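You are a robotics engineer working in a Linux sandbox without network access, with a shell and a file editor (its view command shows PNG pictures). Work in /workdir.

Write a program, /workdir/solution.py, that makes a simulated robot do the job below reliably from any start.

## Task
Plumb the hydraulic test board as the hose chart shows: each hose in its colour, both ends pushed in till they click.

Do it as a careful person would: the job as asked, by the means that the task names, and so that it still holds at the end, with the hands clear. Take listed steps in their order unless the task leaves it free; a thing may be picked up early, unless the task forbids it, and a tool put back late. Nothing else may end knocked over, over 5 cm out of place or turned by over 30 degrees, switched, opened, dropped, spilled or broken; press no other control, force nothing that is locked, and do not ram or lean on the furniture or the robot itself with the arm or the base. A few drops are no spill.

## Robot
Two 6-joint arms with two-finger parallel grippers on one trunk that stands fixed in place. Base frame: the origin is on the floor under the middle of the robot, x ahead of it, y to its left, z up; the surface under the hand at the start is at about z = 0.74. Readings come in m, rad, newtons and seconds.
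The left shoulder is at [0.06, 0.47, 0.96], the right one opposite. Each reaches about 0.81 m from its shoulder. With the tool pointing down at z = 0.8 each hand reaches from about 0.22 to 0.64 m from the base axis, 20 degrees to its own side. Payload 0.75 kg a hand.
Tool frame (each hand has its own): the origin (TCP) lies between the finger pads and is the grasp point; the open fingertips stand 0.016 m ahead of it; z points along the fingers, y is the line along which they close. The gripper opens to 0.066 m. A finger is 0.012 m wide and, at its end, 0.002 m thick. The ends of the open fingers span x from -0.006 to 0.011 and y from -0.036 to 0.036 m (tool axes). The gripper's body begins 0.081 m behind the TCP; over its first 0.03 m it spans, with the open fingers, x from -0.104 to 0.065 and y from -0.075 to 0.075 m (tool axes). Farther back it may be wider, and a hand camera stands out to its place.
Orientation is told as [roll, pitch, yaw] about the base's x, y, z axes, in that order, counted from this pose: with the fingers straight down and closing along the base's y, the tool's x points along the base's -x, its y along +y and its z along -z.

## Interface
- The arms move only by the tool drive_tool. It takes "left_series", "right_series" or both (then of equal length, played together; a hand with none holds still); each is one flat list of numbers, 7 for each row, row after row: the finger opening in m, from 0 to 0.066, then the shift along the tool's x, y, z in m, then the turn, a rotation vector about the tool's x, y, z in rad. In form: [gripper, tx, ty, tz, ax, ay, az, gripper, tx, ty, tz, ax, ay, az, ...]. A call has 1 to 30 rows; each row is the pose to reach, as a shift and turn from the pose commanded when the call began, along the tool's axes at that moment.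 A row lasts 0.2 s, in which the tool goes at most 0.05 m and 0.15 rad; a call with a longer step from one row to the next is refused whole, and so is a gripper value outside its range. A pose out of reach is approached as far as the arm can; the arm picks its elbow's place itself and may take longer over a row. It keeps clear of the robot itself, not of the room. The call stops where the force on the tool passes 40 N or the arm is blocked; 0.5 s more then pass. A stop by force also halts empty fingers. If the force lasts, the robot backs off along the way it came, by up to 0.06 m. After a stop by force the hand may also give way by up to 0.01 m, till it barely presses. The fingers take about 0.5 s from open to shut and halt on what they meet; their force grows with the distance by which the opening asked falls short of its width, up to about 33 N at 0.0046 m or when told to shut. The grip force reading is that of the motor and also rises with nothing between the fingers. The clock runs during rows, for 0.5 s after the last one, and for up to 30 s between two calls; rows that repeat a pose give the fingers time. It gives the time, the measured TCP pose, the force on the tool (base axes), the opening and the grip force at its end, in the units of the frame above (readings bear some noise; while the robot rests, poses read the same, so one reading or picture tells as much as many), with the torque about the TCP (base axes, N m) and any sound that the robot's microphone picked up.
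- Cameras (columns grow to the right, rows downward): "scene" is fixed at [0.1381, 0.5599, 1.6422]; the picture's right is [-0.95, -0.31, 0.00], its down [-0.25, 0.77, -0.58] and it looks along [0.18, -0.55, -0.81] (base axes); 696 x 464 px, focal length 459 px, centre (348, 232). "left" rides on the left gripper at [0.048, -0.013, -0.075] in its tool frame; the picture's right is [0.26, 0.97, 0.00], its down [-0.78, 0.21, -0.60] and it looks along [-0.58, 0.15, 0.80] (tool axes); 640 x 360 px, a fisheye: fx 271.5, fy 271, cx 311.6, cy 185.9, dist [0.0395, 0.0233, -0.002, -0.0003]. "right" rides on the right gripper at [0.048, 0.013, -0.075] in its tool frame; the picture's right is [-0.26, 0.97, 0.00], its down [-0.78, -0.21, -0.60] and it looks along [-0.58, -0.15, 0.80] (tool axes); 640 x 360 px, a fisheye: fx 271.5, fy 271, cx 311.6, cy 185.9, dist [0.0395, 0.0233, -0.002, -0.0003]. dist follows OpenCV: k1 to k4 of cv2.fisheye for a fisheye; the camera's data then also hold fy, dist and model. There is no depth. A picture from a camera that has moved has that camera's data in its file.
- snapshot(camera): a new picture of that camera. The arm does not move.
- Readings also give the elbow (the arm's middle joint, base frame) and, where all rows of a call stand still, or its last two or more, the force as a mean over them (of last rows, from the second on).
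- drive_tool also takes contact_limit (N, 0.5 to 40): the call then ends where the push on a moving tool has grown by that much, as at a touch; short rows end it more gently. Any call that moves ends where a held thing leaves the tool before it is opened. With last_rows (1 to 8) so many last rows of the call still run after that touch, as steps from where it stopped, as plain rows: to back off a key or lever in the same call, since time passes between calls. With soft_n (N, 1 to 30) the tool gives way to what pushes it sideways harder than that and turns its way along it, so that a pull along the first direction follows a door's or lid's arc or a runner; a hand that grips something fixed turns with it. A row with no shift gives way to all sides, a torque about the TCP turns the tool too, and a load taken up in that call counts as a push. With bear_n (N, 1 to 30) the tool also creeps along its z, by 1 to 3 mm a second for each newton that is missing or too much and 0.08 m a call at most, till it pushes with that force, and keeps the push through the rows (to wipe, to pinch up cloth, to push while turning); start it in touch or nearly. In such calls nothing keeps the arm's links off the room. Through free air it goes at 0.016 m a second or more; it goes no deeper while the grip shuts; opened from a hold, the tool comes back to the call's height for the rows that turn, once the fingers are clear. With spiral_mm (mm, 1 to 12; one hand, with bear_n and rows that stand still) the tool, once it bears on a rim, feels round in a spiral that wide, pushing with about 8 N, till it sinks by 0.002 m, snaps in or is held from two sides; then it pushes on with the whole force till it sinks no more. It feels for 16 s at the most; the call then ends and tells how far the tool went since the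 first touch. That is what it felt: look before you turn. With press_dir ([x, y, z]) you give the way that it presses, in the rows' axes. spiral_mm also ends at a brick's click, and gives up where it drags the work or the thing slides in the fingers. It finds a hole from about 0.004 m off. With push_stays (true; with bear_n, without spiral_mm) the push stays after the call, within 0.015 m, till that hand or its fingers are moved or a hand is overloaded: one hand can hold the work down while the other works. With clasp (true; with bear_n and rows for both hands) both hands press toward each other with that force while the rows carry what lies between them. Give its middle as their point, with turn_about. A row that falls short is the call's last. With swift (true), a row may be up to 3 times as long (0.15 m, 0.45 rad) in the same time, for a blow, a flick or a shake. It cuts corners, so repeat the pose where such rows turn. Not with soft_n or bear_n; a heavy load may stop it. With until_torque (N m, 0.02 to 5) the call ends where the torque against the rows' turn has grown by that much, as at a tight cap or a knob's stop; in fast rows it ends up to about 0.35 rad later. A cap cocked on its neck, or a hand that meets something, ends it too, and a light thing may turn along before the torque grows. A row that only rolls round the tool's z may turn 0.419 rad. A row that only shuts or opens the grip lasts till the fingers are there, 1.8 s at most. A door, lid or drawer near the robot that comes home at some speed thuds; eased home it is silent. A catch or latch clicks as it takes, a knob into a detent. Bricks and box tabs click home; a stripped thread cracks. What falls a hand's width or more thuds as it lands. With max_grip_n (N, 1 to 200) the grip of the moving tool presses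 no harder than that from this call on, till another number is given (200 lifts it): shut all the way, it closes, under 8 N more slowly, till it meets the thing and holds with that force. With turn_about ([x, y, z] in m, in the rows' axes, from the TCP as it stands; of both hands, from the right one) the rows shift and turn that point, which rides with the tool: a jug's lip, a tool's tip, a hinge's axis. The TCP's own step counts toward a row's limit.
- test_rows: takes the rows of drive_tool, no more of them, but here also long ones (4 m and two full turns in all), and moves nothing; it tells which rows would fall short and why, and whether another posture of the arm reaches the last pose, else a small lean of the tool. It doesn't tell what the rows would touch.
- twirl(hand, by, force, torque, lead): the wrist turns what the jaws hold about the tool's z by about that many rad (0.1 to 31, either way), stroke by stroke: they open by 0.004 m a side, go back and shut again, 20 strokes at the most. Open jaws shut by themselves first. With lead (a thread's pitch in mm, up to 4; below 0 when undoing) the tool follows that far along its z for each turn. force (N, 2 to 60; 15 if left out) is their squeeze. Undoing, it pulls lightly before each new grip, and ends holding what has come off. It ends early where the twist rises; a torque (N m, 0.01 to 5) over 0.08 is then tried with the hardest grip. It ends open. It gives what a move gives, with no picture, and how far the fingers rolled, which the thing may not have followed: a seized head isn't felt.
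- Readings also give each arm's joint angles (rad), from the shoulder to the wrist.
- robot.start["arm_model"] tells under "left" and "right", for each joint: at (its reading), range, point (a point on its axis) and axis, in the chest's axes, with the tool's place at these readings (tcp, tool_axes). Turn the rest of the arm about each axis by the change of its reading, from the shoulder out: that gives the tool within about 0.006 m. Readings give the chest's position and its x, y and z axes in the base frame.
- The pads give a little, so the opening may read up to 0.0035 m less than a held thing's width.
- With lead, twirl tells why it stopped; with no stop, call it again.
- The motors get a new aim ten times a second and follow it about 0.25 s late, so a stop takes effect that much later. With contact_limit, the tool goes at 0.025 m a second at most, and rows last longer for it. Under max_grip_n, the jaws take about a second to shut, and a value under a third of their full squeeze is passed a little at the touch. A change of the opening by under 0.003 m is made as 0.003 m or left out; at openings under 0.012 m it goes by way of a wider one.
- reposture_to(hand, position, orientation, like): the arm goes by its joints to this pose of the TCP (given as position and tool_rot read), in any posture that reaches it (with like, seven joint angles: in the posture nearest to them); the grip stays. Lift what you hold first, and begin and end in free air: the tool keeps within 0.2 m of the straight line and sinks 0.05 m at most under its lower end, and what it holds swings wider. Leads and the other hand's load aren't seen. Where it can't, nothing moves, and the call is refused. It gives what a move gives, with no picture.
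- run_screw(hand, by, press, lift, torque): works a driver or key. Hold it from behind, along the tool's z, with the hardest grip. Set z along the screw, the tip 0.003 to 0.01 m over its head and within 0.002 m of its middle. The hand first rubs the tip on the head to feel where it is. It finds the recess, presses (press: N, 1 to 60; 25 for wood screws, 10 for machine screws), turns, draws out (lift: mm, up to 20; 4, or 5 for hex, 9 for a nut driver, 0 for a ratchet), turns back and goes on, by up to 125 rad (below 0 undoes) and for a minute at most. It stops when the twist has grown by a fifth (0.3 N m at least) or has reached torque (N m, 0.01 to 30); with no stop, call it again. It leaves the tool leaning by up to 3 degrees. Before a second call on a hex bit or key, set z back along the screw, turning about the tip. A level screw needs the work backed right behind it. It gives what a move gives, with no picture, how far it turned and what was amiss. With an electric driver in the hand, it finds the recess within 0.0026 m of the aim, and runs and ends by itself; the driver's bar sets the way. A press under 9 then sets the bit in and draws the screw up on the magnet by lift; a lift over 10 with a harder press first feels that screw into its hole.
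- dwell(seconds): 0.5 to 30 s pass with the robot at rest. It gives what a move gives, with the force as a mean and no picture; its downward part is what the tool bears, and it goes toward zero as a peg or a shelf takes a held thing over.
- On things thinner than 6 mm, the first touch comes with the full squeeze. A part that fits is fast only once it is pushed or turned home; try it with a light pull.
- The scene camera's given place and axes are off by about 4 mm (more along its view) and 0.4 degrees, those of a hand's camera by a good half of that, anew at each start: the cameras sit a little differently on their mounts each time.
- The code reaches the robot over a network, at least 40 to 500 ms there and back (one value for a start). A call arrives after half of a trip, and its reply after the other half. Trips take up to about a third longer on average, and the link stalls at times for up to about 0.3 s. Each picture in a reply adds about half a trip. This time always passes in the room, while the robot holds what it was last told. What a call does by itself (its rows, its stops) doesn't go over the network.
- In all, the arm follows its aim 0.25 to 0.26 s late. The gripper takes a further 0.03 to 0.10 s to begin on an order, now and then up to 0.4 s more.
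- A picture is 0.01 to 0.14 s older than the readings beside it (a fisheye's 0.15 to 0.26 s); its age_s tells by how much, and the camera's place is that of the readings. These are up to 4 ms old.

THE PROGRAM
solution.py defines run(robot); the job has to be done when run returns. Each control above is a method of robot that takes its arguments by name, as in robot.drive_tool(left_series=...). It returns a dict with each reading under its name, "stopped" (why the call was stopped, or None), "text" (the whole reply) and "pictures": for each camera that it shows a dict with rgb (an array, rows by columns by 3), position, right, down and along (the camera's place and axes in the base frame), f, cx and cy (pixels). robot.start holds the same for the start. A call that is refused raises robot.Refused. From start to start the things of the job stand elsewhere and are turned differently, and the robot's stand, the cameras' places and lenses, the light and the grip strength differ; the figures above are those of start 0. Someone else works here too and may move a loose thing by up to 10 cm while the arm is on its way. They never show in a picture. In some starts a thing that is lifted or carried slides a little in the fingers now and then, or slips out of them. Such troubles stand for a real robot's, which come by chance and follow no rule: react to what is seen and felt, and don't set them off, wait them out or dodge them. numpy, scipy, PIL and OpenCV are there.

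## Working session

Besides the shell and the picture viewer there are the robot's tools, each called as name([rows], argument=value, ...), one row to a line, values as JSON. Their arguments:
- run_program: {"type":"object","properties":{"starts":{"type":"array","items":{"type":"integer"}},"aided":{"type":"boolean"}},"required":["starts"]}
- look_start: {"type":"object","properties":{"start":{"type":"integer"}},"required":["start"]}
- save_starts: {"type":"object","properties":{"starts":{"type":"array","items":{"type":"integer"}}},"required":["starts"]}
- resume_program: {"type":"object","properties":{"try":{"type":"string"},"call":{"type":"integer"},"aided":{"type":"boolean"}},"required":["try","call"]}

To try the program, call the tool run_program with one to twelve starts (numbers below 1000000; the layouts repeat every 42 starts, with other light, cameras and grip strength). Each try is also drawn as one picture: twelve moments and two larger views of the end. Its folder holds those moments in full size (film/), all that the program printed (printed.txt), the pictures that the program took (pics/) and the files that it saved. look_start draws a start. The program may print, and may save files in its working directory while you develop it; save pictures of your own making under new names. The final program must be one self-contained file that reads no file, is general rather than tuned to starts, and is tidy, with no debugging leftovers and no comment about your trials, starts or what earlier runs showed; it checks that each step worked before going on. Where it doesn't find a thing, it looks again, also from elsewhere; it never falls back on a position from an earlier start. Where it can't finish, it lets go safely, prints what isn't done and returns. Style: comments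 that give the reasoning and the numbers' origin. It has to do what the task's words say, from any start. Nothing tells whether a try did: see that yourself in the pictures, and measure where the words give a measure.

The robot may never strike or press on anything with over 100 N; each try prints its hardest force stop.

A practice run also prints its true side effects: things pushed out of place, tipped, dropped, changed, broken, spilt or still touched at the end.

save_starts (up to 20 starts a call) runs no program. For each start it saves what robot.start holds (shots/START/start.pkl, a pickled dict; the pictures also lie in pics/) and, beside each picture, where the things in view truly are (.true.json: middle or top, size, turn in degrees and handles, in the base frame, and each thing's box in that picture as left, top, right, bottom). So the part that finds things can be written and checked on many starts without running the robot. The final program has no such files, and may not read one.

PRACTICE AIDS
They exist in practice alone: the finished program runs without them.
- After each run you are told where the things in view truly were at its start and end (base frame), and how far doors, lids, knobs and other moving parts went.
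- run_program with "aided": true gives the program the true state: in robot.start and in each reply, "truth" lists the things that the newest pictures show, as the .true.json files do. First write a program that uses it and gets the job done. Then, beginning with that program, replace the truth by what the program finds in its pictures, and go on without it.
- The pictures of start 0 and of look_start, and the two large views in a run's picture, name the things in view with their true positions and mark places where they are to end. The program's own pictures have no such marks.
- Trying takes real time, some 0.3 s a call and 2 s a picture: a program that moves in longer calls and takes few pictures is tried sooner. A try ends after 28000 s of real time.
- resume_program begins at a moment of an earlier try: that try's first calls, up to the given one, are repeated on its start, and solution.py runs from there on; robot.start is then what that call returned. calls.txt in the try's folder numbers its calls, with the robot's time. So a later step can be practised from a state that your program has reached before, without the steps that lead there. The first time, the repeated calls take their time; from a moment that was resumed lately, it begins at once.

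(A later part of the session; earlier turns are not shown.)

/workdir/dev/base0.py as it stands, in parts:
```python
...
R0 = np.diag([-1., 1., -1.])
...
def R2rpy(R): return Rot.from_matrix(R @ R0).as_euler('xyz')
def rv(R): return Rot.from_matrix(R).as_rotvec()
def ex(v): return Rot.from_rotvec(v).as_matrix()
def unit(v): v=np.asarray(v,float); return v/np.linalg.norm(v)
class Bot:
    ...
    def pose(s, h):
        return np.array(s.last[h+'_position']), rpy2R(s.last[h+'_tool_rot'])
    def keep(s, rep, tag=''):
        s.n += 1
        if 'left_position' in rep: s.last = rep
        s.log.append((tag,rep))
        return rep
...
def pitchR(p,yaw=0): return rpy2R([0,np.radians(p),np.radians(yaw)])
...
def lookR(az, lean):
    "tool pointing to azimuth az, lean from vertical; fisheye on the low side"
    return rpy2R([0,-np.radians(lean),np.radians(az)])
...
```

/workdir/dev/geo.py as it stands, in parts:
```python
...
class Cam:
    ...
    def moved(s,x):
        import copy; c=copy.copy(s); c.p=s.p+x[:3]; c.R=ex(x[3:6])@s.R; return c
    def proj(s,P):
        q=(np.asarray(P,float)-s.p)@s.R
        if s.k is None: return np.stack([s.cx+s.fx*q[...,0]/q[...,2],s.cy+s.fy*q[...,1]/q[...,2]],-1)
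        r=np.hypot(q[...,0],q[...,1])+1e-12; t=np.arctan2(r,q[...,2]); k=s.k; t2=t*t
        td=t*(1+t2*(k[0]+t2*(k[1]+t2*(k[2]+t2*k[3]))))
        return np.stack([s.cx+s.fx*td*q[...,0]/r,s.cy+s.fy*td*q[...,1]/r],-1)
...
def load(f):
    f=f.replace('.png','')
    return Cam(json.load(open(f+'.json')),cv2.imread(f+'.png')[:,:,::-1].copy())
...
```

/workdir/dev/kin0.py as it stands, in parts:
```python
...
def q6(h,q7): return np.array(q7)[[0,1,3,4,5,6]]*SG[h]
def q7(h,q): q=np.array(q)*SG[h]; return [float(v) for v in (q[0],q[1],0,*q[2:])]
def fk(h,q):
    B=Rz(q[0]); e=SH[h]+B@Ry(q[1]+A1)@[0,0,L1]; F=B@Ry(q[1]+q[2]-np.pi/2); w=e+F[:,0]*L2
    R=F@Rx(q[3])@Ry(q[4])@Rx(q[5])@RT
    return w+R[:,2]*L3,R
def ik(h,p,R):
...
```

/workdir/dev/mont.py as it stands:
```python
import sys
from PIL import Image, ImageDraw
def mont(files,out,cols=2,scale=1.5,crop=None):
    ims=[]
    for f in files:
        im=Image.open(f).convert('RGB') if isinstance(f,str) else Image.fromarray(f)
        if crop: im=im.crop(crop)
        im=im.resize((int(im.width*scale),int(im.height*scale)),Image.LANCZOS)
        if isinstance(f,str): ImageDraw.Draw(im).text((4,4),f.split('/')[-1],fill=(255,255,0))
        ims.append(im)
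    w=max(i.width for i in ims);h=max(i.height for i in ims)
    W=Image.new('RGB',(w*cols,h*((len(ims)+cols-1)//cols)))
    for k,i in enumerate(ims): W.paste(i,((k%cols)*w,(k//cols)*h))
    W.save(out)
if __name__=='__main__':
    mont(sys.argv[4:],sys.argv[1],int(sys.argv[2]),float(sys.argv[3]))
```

View /workdir/v/a.png

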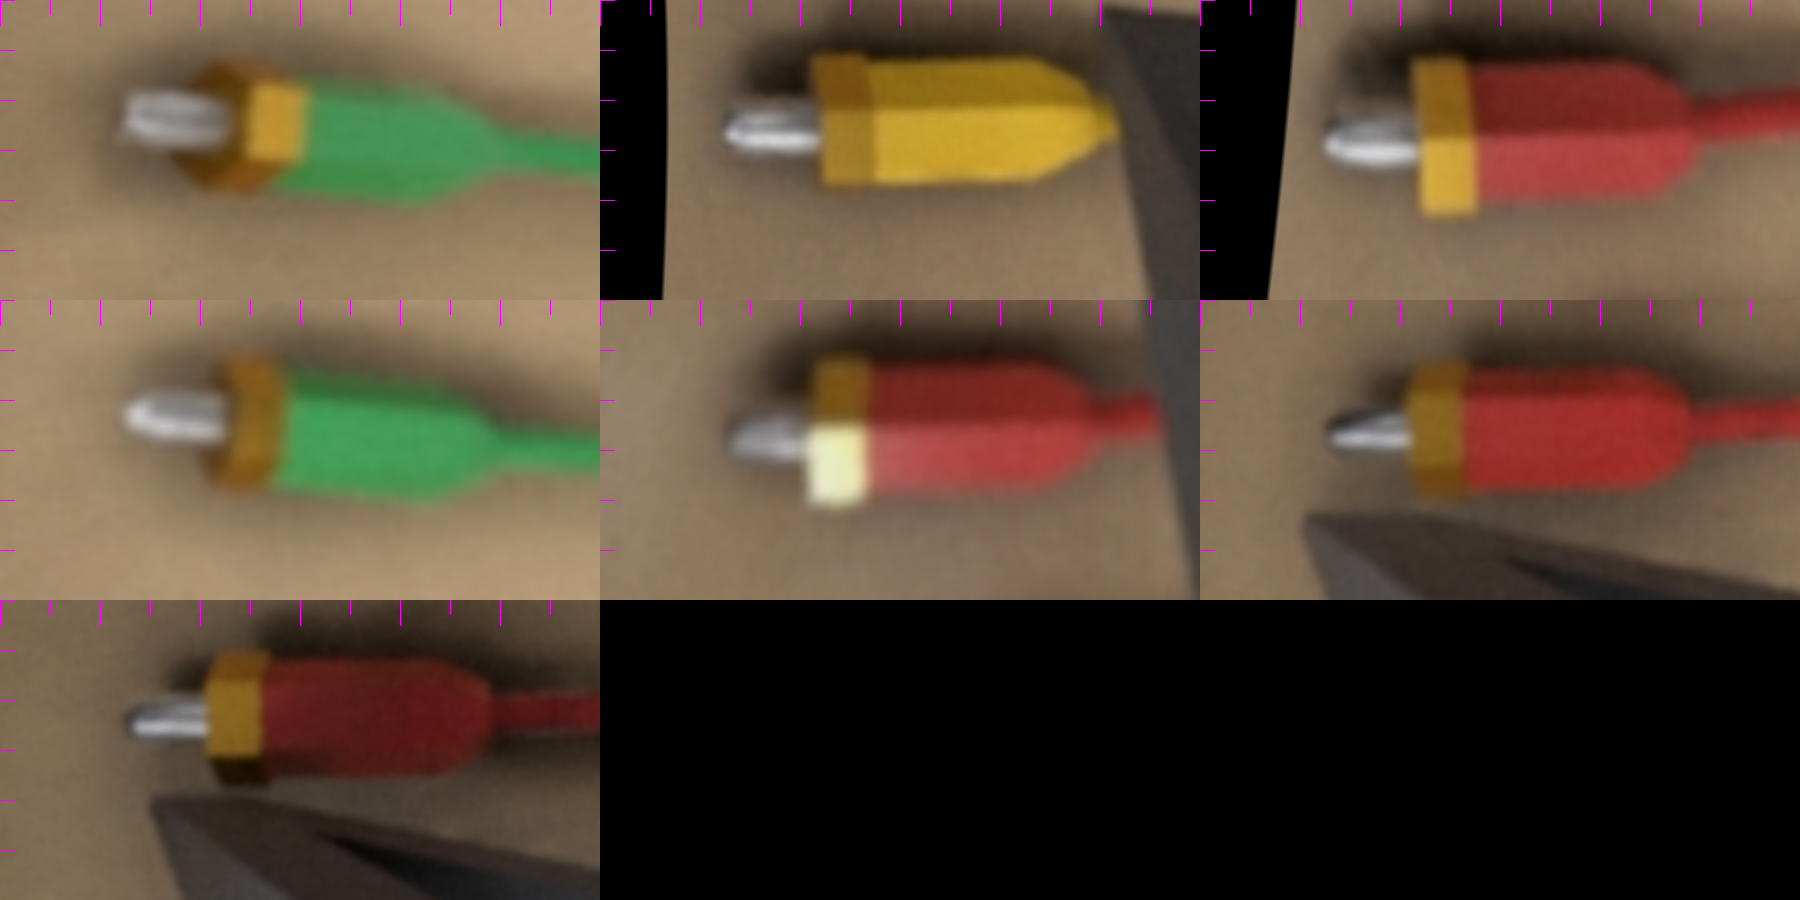

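```bash
cd /workdir/dev; cat > t.py <<'EOF'
from fit0 import *
from mont import mont
out,XS,P=pickle.load(open('cal3.pkl','rb'))
ims=[]
for h in ('left','right'):
  for st,(off,rec) in out.items():
    x=XS[st]; x=x[:30] if h=='left' else x[30:60]
    R=[r for r in rec if r['h']==h]
    m=np.percentile(np.stack([r['c'].rgb for r in R]),75,axis=0); m=(np.clip(m/200,0,1)**0.6*255).astype(np.uint8)
    r=R[0]; c=r['c'].moved(np.zeros(6)); c.p=r['mp']+x[6:9]; c.R=ex(x[9:12])@r['mR']
    row=[]
    for y in (-0.033,0.033):
        X,Z=np.meshgrid(np.arange(-0.02,0.02,0.0002),np.arange(0.025,-0.02,-0.0002)); uv=c.proj(np.stack([X,X*0+y,Z],-1)).astype(np.float32)
        o=cv2.remap(m,uv[...,0],uv[...,1],cv2.INTER_LINEAR)
        for k in (50,100,150): cv2.line(o,(k,0),(k,225),(255,0,255) if k==100 else (0,255,255))
        for k in (45,125): cv2.line(o,(0,k),(200,k),(255,0,255))
        row.append(o)
    ims.append(np.hstack(row))
    print(h,st,r['mp'],x[6:9]*1000)
mont(ims,'../v/a.png',4,1)
EOF
python3 t.py
```

```text
left 0 [ 0.0483 -0.013  -0.0746] [-1.1719  2.4266 -1.7491]
left 2 [ 0.0477 -0.0132 -0.074 ] [ 2.0182  2.378  -1.2339]
left 4 [ 0.0479 -0.0128 -0.0748] [ 3.9563  1.0557 -6.268 ]
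left 7 [ 0.0473 -0.0129 -0.0743] [ 2.8772 -1.0543 -3.8672]
right 0 [ 0.0474  0.0125 -0.0754] [2.728  0.9024 0.3098]
right 2 [ 0.0473  0.013  -0.0757] [-1.4393  0.8757  2.1167]
right 4 [ 0.0471  0.013  -0.0755] [-0.5752 -0.4821 -1.3503]
right 7 [ 0.0475  0.0128 -0.0761] [ 0.9528  1.5936 -1.9813]
```

View /workdir/v/a.png

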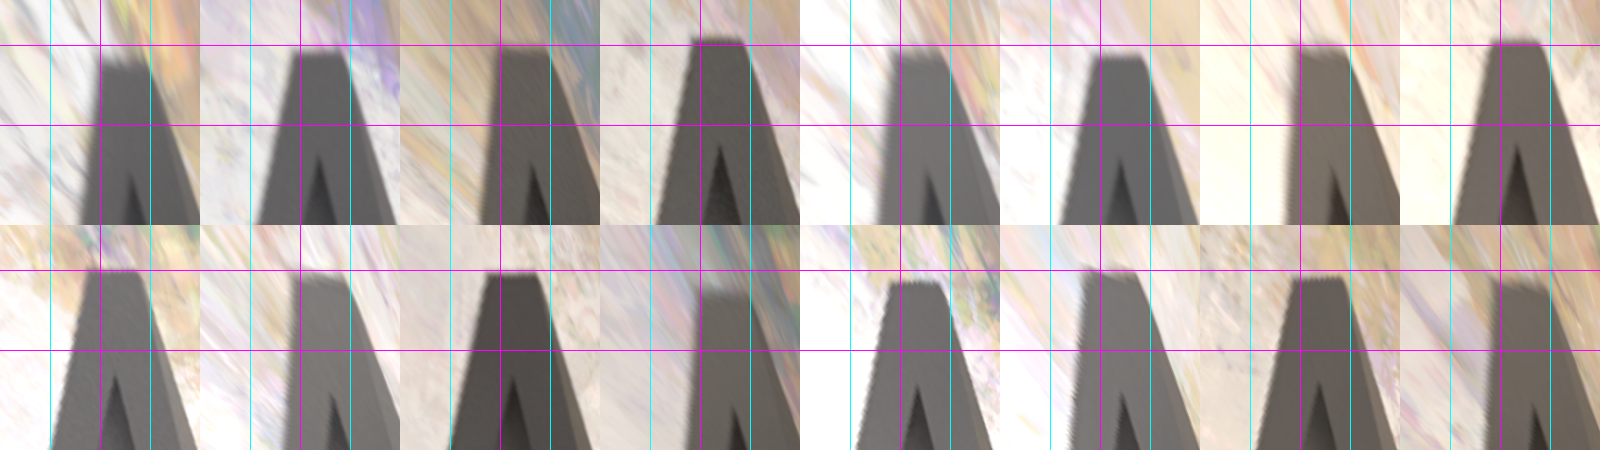

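```bash
cd /workdir/dev; sed -n '/^def torque/,/^def model/p' fit0.py | head -n -1 >> kin0.py; cat > e5.py <<'EOF'
FR=np.array([1.3,14.3,8.2,4.5,4.7,4.3])*1e-3
def run(robot):
    b=Bot(robot); rng=np.random.default_rng(0); rec=[]
    def rq(h):
        p,R=b.pose(h); q=q6(h,b.last[h+'_joint angles']); return min(ik(h,p,R),key=lambda x:np.abs(x-q).sum())
    def rep_to(h,q):
        p,R=fk(h,q); b.keep(robot.reposture_to(hand=h,position=[float(v) for v in p],orientation=[float(v) for v in R2rpy(R)],like=q7(h,q)))
    def rows(h,c,qs,**kw):
        p0,Rc=fk(h,c); o=[]
        for q in qs:
            p,R=fk(h,q); o+=[0.0,*(Rc.T@(p-p0)),*rv(Rc.T@R)]
        return b.keep(robot.drive_tool(**{h+'_series':[float(v) for v in o]},**kw))
    rep_to('right',ik('right',np.array([0.33,-0.45,1.0]),R0)[0])
    h='left'
    for p,R in ((np.array([0.30,0.07,0.86]),lookR(-85,50)),(np.array([0.42,0.1,0.86]),lookR(-25,50)),(np.array([0.33,0.28,0.83]),pitchR(36))):
        c=min(ik(h,p,R),key=lambda q:abs(q[3])); rep_to(h,c); bias=rq(h)-c
        for k in range(16):
            q=rq(h); d=rng.normal(size=3); d=unit(d)*rng.choice([0.001,0.002,0.004,0.015]); 
            pp,_=fk(h,q); d+= (p-pp)*0.1
            t=min(ik(h,pp+d,R),key=lambda x:np.abs(x-q).sum()); dr=np.sign(t-q)
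            cn=t-bias+FR*dr
            rows(h,c,[c+(cn-c)*0.5,cn,cn]); q1=rq(h); b.keep(robot.dwell(seconds=0.6)); q2=rq(h)
            rec.append((q,c,t,cn,q1,q2)); c=cn
            bias=bias+(0.8 if k<2 else 0.3)*((q2-c+FR*dr)-bias)
    pickle.dump(rec,open('rec.pkl','wb'))
    # stiffness: shut fingers on the manifold's top
    rec=[]
    for az in (-85,-35):
        p=np.array([0.283,0.09,0.81]); R=lookR(az,50); c=min(ik(h,p+[0,0,0.04],R),key=lambda q:abs(q[3])); rep_to(h,c)
        for dz in np.arange(0,0.075,0.006):
            cn=min(ik(h,p-[0,0,dz],R),key=lambda x:np.abs(x-c).sum()); r=rows(h,c,[cn]*3); c=cn
            rec.append((c,rq(h),r[h+'_ft_force'],r[h+'_torque'],r['stopped']))
            if r['stopped'] or r[h+'_ft_force'][2]>28: break
        rows(h,c,[min(ik(h,p+[0,0,z],R),key=lambda x:np.abs(x-c).sum()) for z in (-0.03,0,0.03)])
    pickle.dump(rec,open('rec2.pkl','wb'))
EOF
cd ..; cat dev/base0.py dev/kin0.py dev/e5.py > solution.py
```

```text
(no output)
```

run_program(starts=[0])

```text
start 0: the program ran to its end; ended at 195 s after 125 calls; force stops 1, the hardest at 40 N; side effects: none; picture: runs/007_start0/film.png
truly, at the start (base frame, m): red hose middle [0.396, 0.22, 0.743]; red hose end middle [0.249, 0.219, 0.746], turned -89.0 degrees; red hose end middle [0.542, 0.225, 0.746], turned -89.0 degrees; blue hose middle [0.411, -0.287, 0.743]; blue hose end middle [0.265, -0.282, 0.746], turned -91.0 degrees; blue hose end middle [0.558, -0.289, 0.746], turned -91.0 degrees; yellow hose middle [0.399, 0.265, 0.743]; yellow hose end middle [0.253, 0.259, 0.746], turned -89.0 degrees; yellow hose end middle [0.546, 0.267, 0.746], turned -88.0 degrees; yellow hose middle [0.416, -0.337, 0.743]; yellow hose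 end middle [0.27, -0.341, 0.746], turned -89.0 degrees; yellow hose end middle [0.562, -0.337, 0.746], turned -89.0 degrees; green hose middle [0.461, 0.29, 0.743]; green hose end middle [0.315, 0.306, 0.746], turned -96.0 degrees; green hose end middle [0.606, 0.278, 0.746], turned -96.0 degrees; green hose middle [0.379, -0.196, 0.743]
truly, at the end (base frame, m): red hose middle [0.396, 0.22, 0.743]; red hose end middle [0.249, 0.219, 0.746], turned -89.0 degrees; red hose end middle [0.542, 0.225, 0.746], turned -89.0 degrees; blue hose middle [0.411, -0.287, 0.743]; blue hose end middle [0.265, -0.282, 0.746], turned -91.0 degrees; blue hose end middle [0.558, -0.289, 0.746], turned -91.0 degrees; yellow hose middle [0.399, 0.265, 0.743]; yellow hose end middle [0.253, 0.259, 0.746], turned -89.0 degrees; yellow hose end middle [0.546, 0.267, 0.746], turned -88.0 degrees; yellow hose middle [0.416, -0.337, 0.743]; yellow hose end middle [0.27, -0.341, 0.746], turned -89.0 degrees; yellow hose end middle [0.562, -0.337, 0.746], turned -89.0 degrees; green hose middle [0.461, 0.29, 0.743]; green hose end middle [0.315, 0.306, 0.746], turned -96.0 degrees; green hose end middle [0.606, 0.278, 0.746], turned -96.0 degrees; green hose middle [0.379, -0.196, 0.743]
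```

```bash
cd /workdir/dev; cat > t.py <<'EOF'
exec(open('base0.py').read()); exec(open('kin0.py').read())
import glob; d=sorted(glob.glob('../runs/*'))[-1]; h='left'
np.set_printoptions(precision=1)
for q,c,t,cn,q1,q2 in pickle.load(open(d+'/rec.pkl','rb'))[:34]:
    print('%4.1f'%(1000*np.linalg.norm(fk(h,t)[0]-fk(h,q)[0])),'e',(fk(h,q2)[0]-fk(h,t)[0])*1000,'cr %.1f'%(1000*np.linalg.norm(fk(h,q2)[0]-fk(h,q1)[0])),'want',(t-q)*1000,'z',(q2-cn)*1000)
for c,q,F,T,s in pickle.load(open(d+'/rec2.pkl','rb')):
    print(fk(h,q)[0]*1000,(q-c)*1000,F,T,s)
EOF
python3 t.py | tr -s ' '
```

```text
 1.3 e [-4.1 3.1 -8.5] cr 0.4 want [ 5.1 0.9 0.4 -7.6 -14.4 15.5] z [ -3.4 4.3 5.8 -18.4 5. 16.1]
 1.9 e [1.4 0.2 1.3] cr 0.5 want [ -4.7 -7.1 8.2 -34.3 7.6 36.3] z [ 4.1 28.5 -3.1 13.8 -5.4 -8.1]
 1.9 e [ 1.3 -0.2 -0.6] cr 0.3 want [ -1.1 5.2 -3.9 -12.2 2.6 5.1] z [ 3.3 3. 12.2 3.4 -1.7 1.4]
15.2 e [ 0.6 -0.5 -1.5] cr 0.3 want [-27.2 26.8 -47.1 12.4 17.1 -38.7] z [ 2.3 6.1 9.5 0.8 -0.6 0.9]
 1.4 e [-0.4 0.7 0. ] cr 0.2 want [ 0.8 -3.6 6.2 -9.1 -3.9 12.1] z [-1.3 28.3 1.7 -6.3 10.2 6.3]
 5.1 e [-2. -0.4 0.5] cr 0.1 want [ 14.8 -6. 8.2 18.8 -12.5 -3.8] z [-1.6 28.9 -1.1 1.5 2. 0.7]
 2.3 e [ 0.9 -1.4 2.4] cr 0.6 want [ 0. -3.1 -2.6 2.6 7.7 -5.2] z [ -0. 27.6 7.6 12.5 -4.8 -13.3]
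 3.1 e [ 1.5 0. -1.1] cr 0.2 want [ -4.2 9. -4.7 -10.9 4.5 9.9] z [ 5.1 5.8 11.4 -2.8 -6.9 3.1]
 3.8 e [-3.1 0.4 -3.2] cr 1.6 want [ -0.4 1.8 8.7 -11.2 -1.7 18. ] z [-0.3 7.3 -0.2 4.9 1.4 -0.8]
 3.4 e [-0.2 0.7 1.1] cr 0.2 want [ 1.5 -11.7 14.3 -21.9 1.4 20.5] z [-0.8 27. -0.7 11.8 -2.7 -8.3]
 1.2 e [ 0.4 -1.2 3.4] cr 0.9 want [ 1.8 -0.5 -3. 7.6 -2.3 -9.4] z [ -0.9 24.5 9.5 14.3 4.2 -14.5]
15.2 e [ 0.4 -0.1 1.7] cr 0.4 want [ 5.1 -3.4 -49.4 107.5 9.2 -117. ] z [-2.4 23.9 14.7 -4.4 0.4 7.3]
 2.5 e [-1.2 0.6 -0.8] cr 0.2 want [ 8.7 -1. 0.6 20.4 -9.4 -17.5] z [-1.5 27.2 1.4 -5.8 4. 10.3]
15.1 e [-0.6 0.3 -0.3] cr 0.4 want [ 33.7 -30.9 11.1 63.9 -18.3 -45.5] z [-1.6 26.8 0.3 -1.9 5.2 4. ]
14.9 e [ 0.9 -0.8 -0.4] cr 0.3 want [ 24.9 39.8 -13.3 -27.6 -17.5 54.1] z [-1.2 2.4 10.8 8.3 5.1 -1.4]
14.3 e [ 0.9 0.3 -2.2] cr 0.3 want [-18. 16.8 -51.3 46.1 13.8 -72.8] z [ 1.8 4.9 12.7 -3.8 -0.8 3.3]
14.3 e [-2.2 0.4 -6. ] cr 0.5 want [ 23.1 24.3 22.8 175. 2.1 -172.4] z [-0.7 2.4 4.4 6.2 1.7 -4.6]
 3.7 e [0.4 1.2 0.2] cr 0.3 want [ -8.4 -2.6 0.4 5.5 -18.5 -12.8] z [ 1.6 28.5 4.5 -5.1 4.1 2.4]
13.8 e [ 0.4 -1.1 1.1] cr 0.2 want [-11.8 -15.5 52.4 73. -15.9 -84.8] z [ -1.6 29.1 -1.6 -23.6 1.5 19.7]
 2.6 e [ 0.7 -1.9 1.6] cr 0.7 want [ 3.6 -1.3 -7.3 -8.1 9.2 13.1] z [-2.2 28.3 14.1 1.4 -2.9 -5.6]
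 3.8 e [ 0.7 -2. 2.2] cr 0.7 want [ 0.4 -8.5 -6.3 -44.9 4.9 51. ] z [-3. 27. 11.7 -6.5 -2.9 0.1]
15.8 e [-0.1 -1.8 -0.9] cr 0.3 want [ 10.8 38.9 -64.9 -56.5 14.7 73.9] z [ -4.3 4.1 8.7 -16. -1.6 15.1]
 3.7 e [ 0.4 1.4 -1.9] cr 0.9 want [ -0.3 -8.4 0.5 -12.8 -1.1 10.2] z [ 1.3 32.9 -1.1 -1.2 3.8 -4.3]
 3.3 e [-0.9 2.5 -2.5] cr 0.5 want [ -5.9 2.6 4.7 19.1 -3.8 -22. ] z [ 1.1 3.3 6.6 2.4 1.4 -8.7]
 2.7 e [ 0.1 -0.4 -0.2] cr 0.3 want [-0.8 -8.5 5.3 0.3 2. 0.6] z [ 1.4 31.4 -1. -9.4 -1.4 3.2]
 4.1 e [ 1.2 -1. 1.3] cr 0.2 want [ 0.2 -10.6 15.7 11.6 -4.4 -18.7] z [ -1.8 31.7 -5.2 -13.7 4.1 13.5]
 2.0 e [-0.6 -1.2 -1.2] cr 0.3 want [ 2.9 1. -8.7 -19.9 6.7 22. ] z [ -4. 6.5 13.7 7. -4.8 -12.3]
 1.3 e [ 2.1 -0.2 2.1] cr 0.6 want [ 0.2 -1.6 -3.2 -15.5 -0.3 18.3] z [-1.8 32. 10.1 -1. -1.4 -1.7]
 2.1 e [-0.2 -1.7 1.3] cr 2.2 want [ -0.6 -6. -2.2 -28.4 9.8 31. ] z [ 0.8 30.1 11.7 7.7 0.8 -7.1]
15.7 e [ 0.4 -0.7 0.5] cr 0.8 want [ -25.6 -6.1 -41.2 -155. -14.8 143.6] z [ 0.9 32. 9.8 -0.4 6.8 -2.4]
 1.3 e [-0.3 2.1 -1.7] cr 0.2 want [-1.4 -3.4 4.5 -1. -2.2 1.7] z [ 1.8 32.1 0.3 2.2 4. -6.3]
 3.2 e [-0.6 -1.2 -0.6] cr 0.4 want [ 2.3 4.9 -9.9 3.4 4. 1.1] z [ -3.4 5.4 11. -10. -2.4 8.4]
 2.3 e [-0.4 2.5 -3.4] cr 0.1 want [ -1. -11.6 6.4 4. -5. -4.3] z [ 3.4 30.2 0.5 -1.5 -0.3 4.7]
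 1.5 e [-1. -1. -0.] cr 0.2 want [ 4.3 -5.2 2.7 -4.6 -5.4 12.3] z [-3.4 30.2 -0.9 5.3 3. -7.2]
[282.3 92.1 808.9] [ 0.4 -2.7 4.7 4.6 6.7 -5. ] [-0.8, -1.2, 3.9] [0.27, -0.07, 0.16] None
[281.5 93. 801.2] [ 0.5 0.2 6.4 4.8 7. -2.9] [-0.5, 0.8, 4.6] [0.33, -0.11, 0.0] None
[280.8 93.8 794.4] [ 0.1 0.6 8.8 4.2 8.1 -3.4] [-3.1, 2.1, 5.1] [0.34, -0.09, 0.02] None
[280.2 93.9 788. ] [ 1.3 2.8 9.3 5.9 3. -1.4] [-3.2, 5.0, 7.8] [0.38, -0.13, 0.06] None
[277.5 92.1 784.6] [-6.6 -4.3 12.8 1. 1.9 2.4] [-6.4, 6.3, 11.6] [0.5, -0.23, 0.16] None
[274.7 89.6 781.7] [-13.9 -11.2 13.9 4. -1.5 2.9] [-9.0, 9.4, 18.3] [0.69, -0.39, 0.36] None
[272.4 87.4 778.5] [-19.3 -16.5 15.2 6. -7.1 8.1] [-12.8, 12.4, 25.0] [0.99, -0.66, 0.59] None
[269. 85.5 776.8] [-25.6 -27.5 20.5 11.2 -12.9 1.6] [-2.4, -0.3, -1.5] [0.26, -0.06, 0.29] stopped in row 3 (left hand): the force on the tool passed its limit at 40 N (the readings are from after the stop); the commanded pose is now the measured one
[281. 94.4 805.4] [ 1.1 3.4 11.6 7.1 3.9 -10.7] [-1.5, 2.7, 4.8] [0.12, 0.32, 0.0] None
[281.4 94.5 800.9] [ 1.1 -0.1 12.3 4.2 2.1 -17.4] [-2.1, 5.8, 8.0] [0.01, 0.68, -0.23] None
[282. 92.9 799.2] [ 0.5 -9.1 12.4 5.8 -0.7 -46.4] [-2.4, 12.0, 18.2] [-0.29, 1.71, -0.76] None
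[283. 90.5 798.5] [ 1.2 -20.6 10. 3.9 0.7 -56.9] [-4.6, 15.7, 24.5] [-0.45, 2.16, -1.11] None
[283.1 90.3 798.5] [ 1.3 -40.9 12.4 -17.4 11.2 -31. ] [-5.4, 14.3, 24.8] [-0.49, 2.1, -1.04] None
[283.1 90.1 798.5] [ 1.1 -61.3 15.2 -37.9 21.7 -6.3] [-5.2, 14.5, 24.9] [-0.49, 2.07, -1.08] None
[283.2 90. 798.6] [ 1.3 -82.3 18.8 -57. 32.5 17.3] [-4.5, 14.3, 25.2] [-0.46, 2.09, -1.05] None
[283.4 89.8 798.5] [ 1.7 -102.5 22.3 -74.3 43.1 39.3] [-4.2, 14.2, 23.8] [-0.48, 2.01, -1.04] None
[283.4 89.7 798.5] [ 1. -122.6 27.4 -89.1 50.8 57.6] [-3.8, 13.1, 24.3] [-0.45, 2.0, -1.02] None
[283.4 89.6 798.5] [ 0.9 -143.4 32.4 -105.1 61.1 77.6] [-3.6, 13.2, 23.9] [-0.5, 1.97, -1.04] None
[283.5 89.5 798.5] [ 1.1 -164.3 37.7 -119.9 71.6 96.5] [-4.3, 13.2, 22.8] [-0.48, 1.98, -1.01] None
[283.5 89.4 798.6] [ 1. -185.6 43.5 -134.5 82. 115. ] [-4.0, 13.0, 23.1] [-0.52, 1.96, -1.01] None
[283.5 89.3 798.6] [ 0.9 -206.5 49.8 -148. 92.1 132.1] [-3.7, 13.4, 23.0] [-0.49, 1.9, -1.03] None
```

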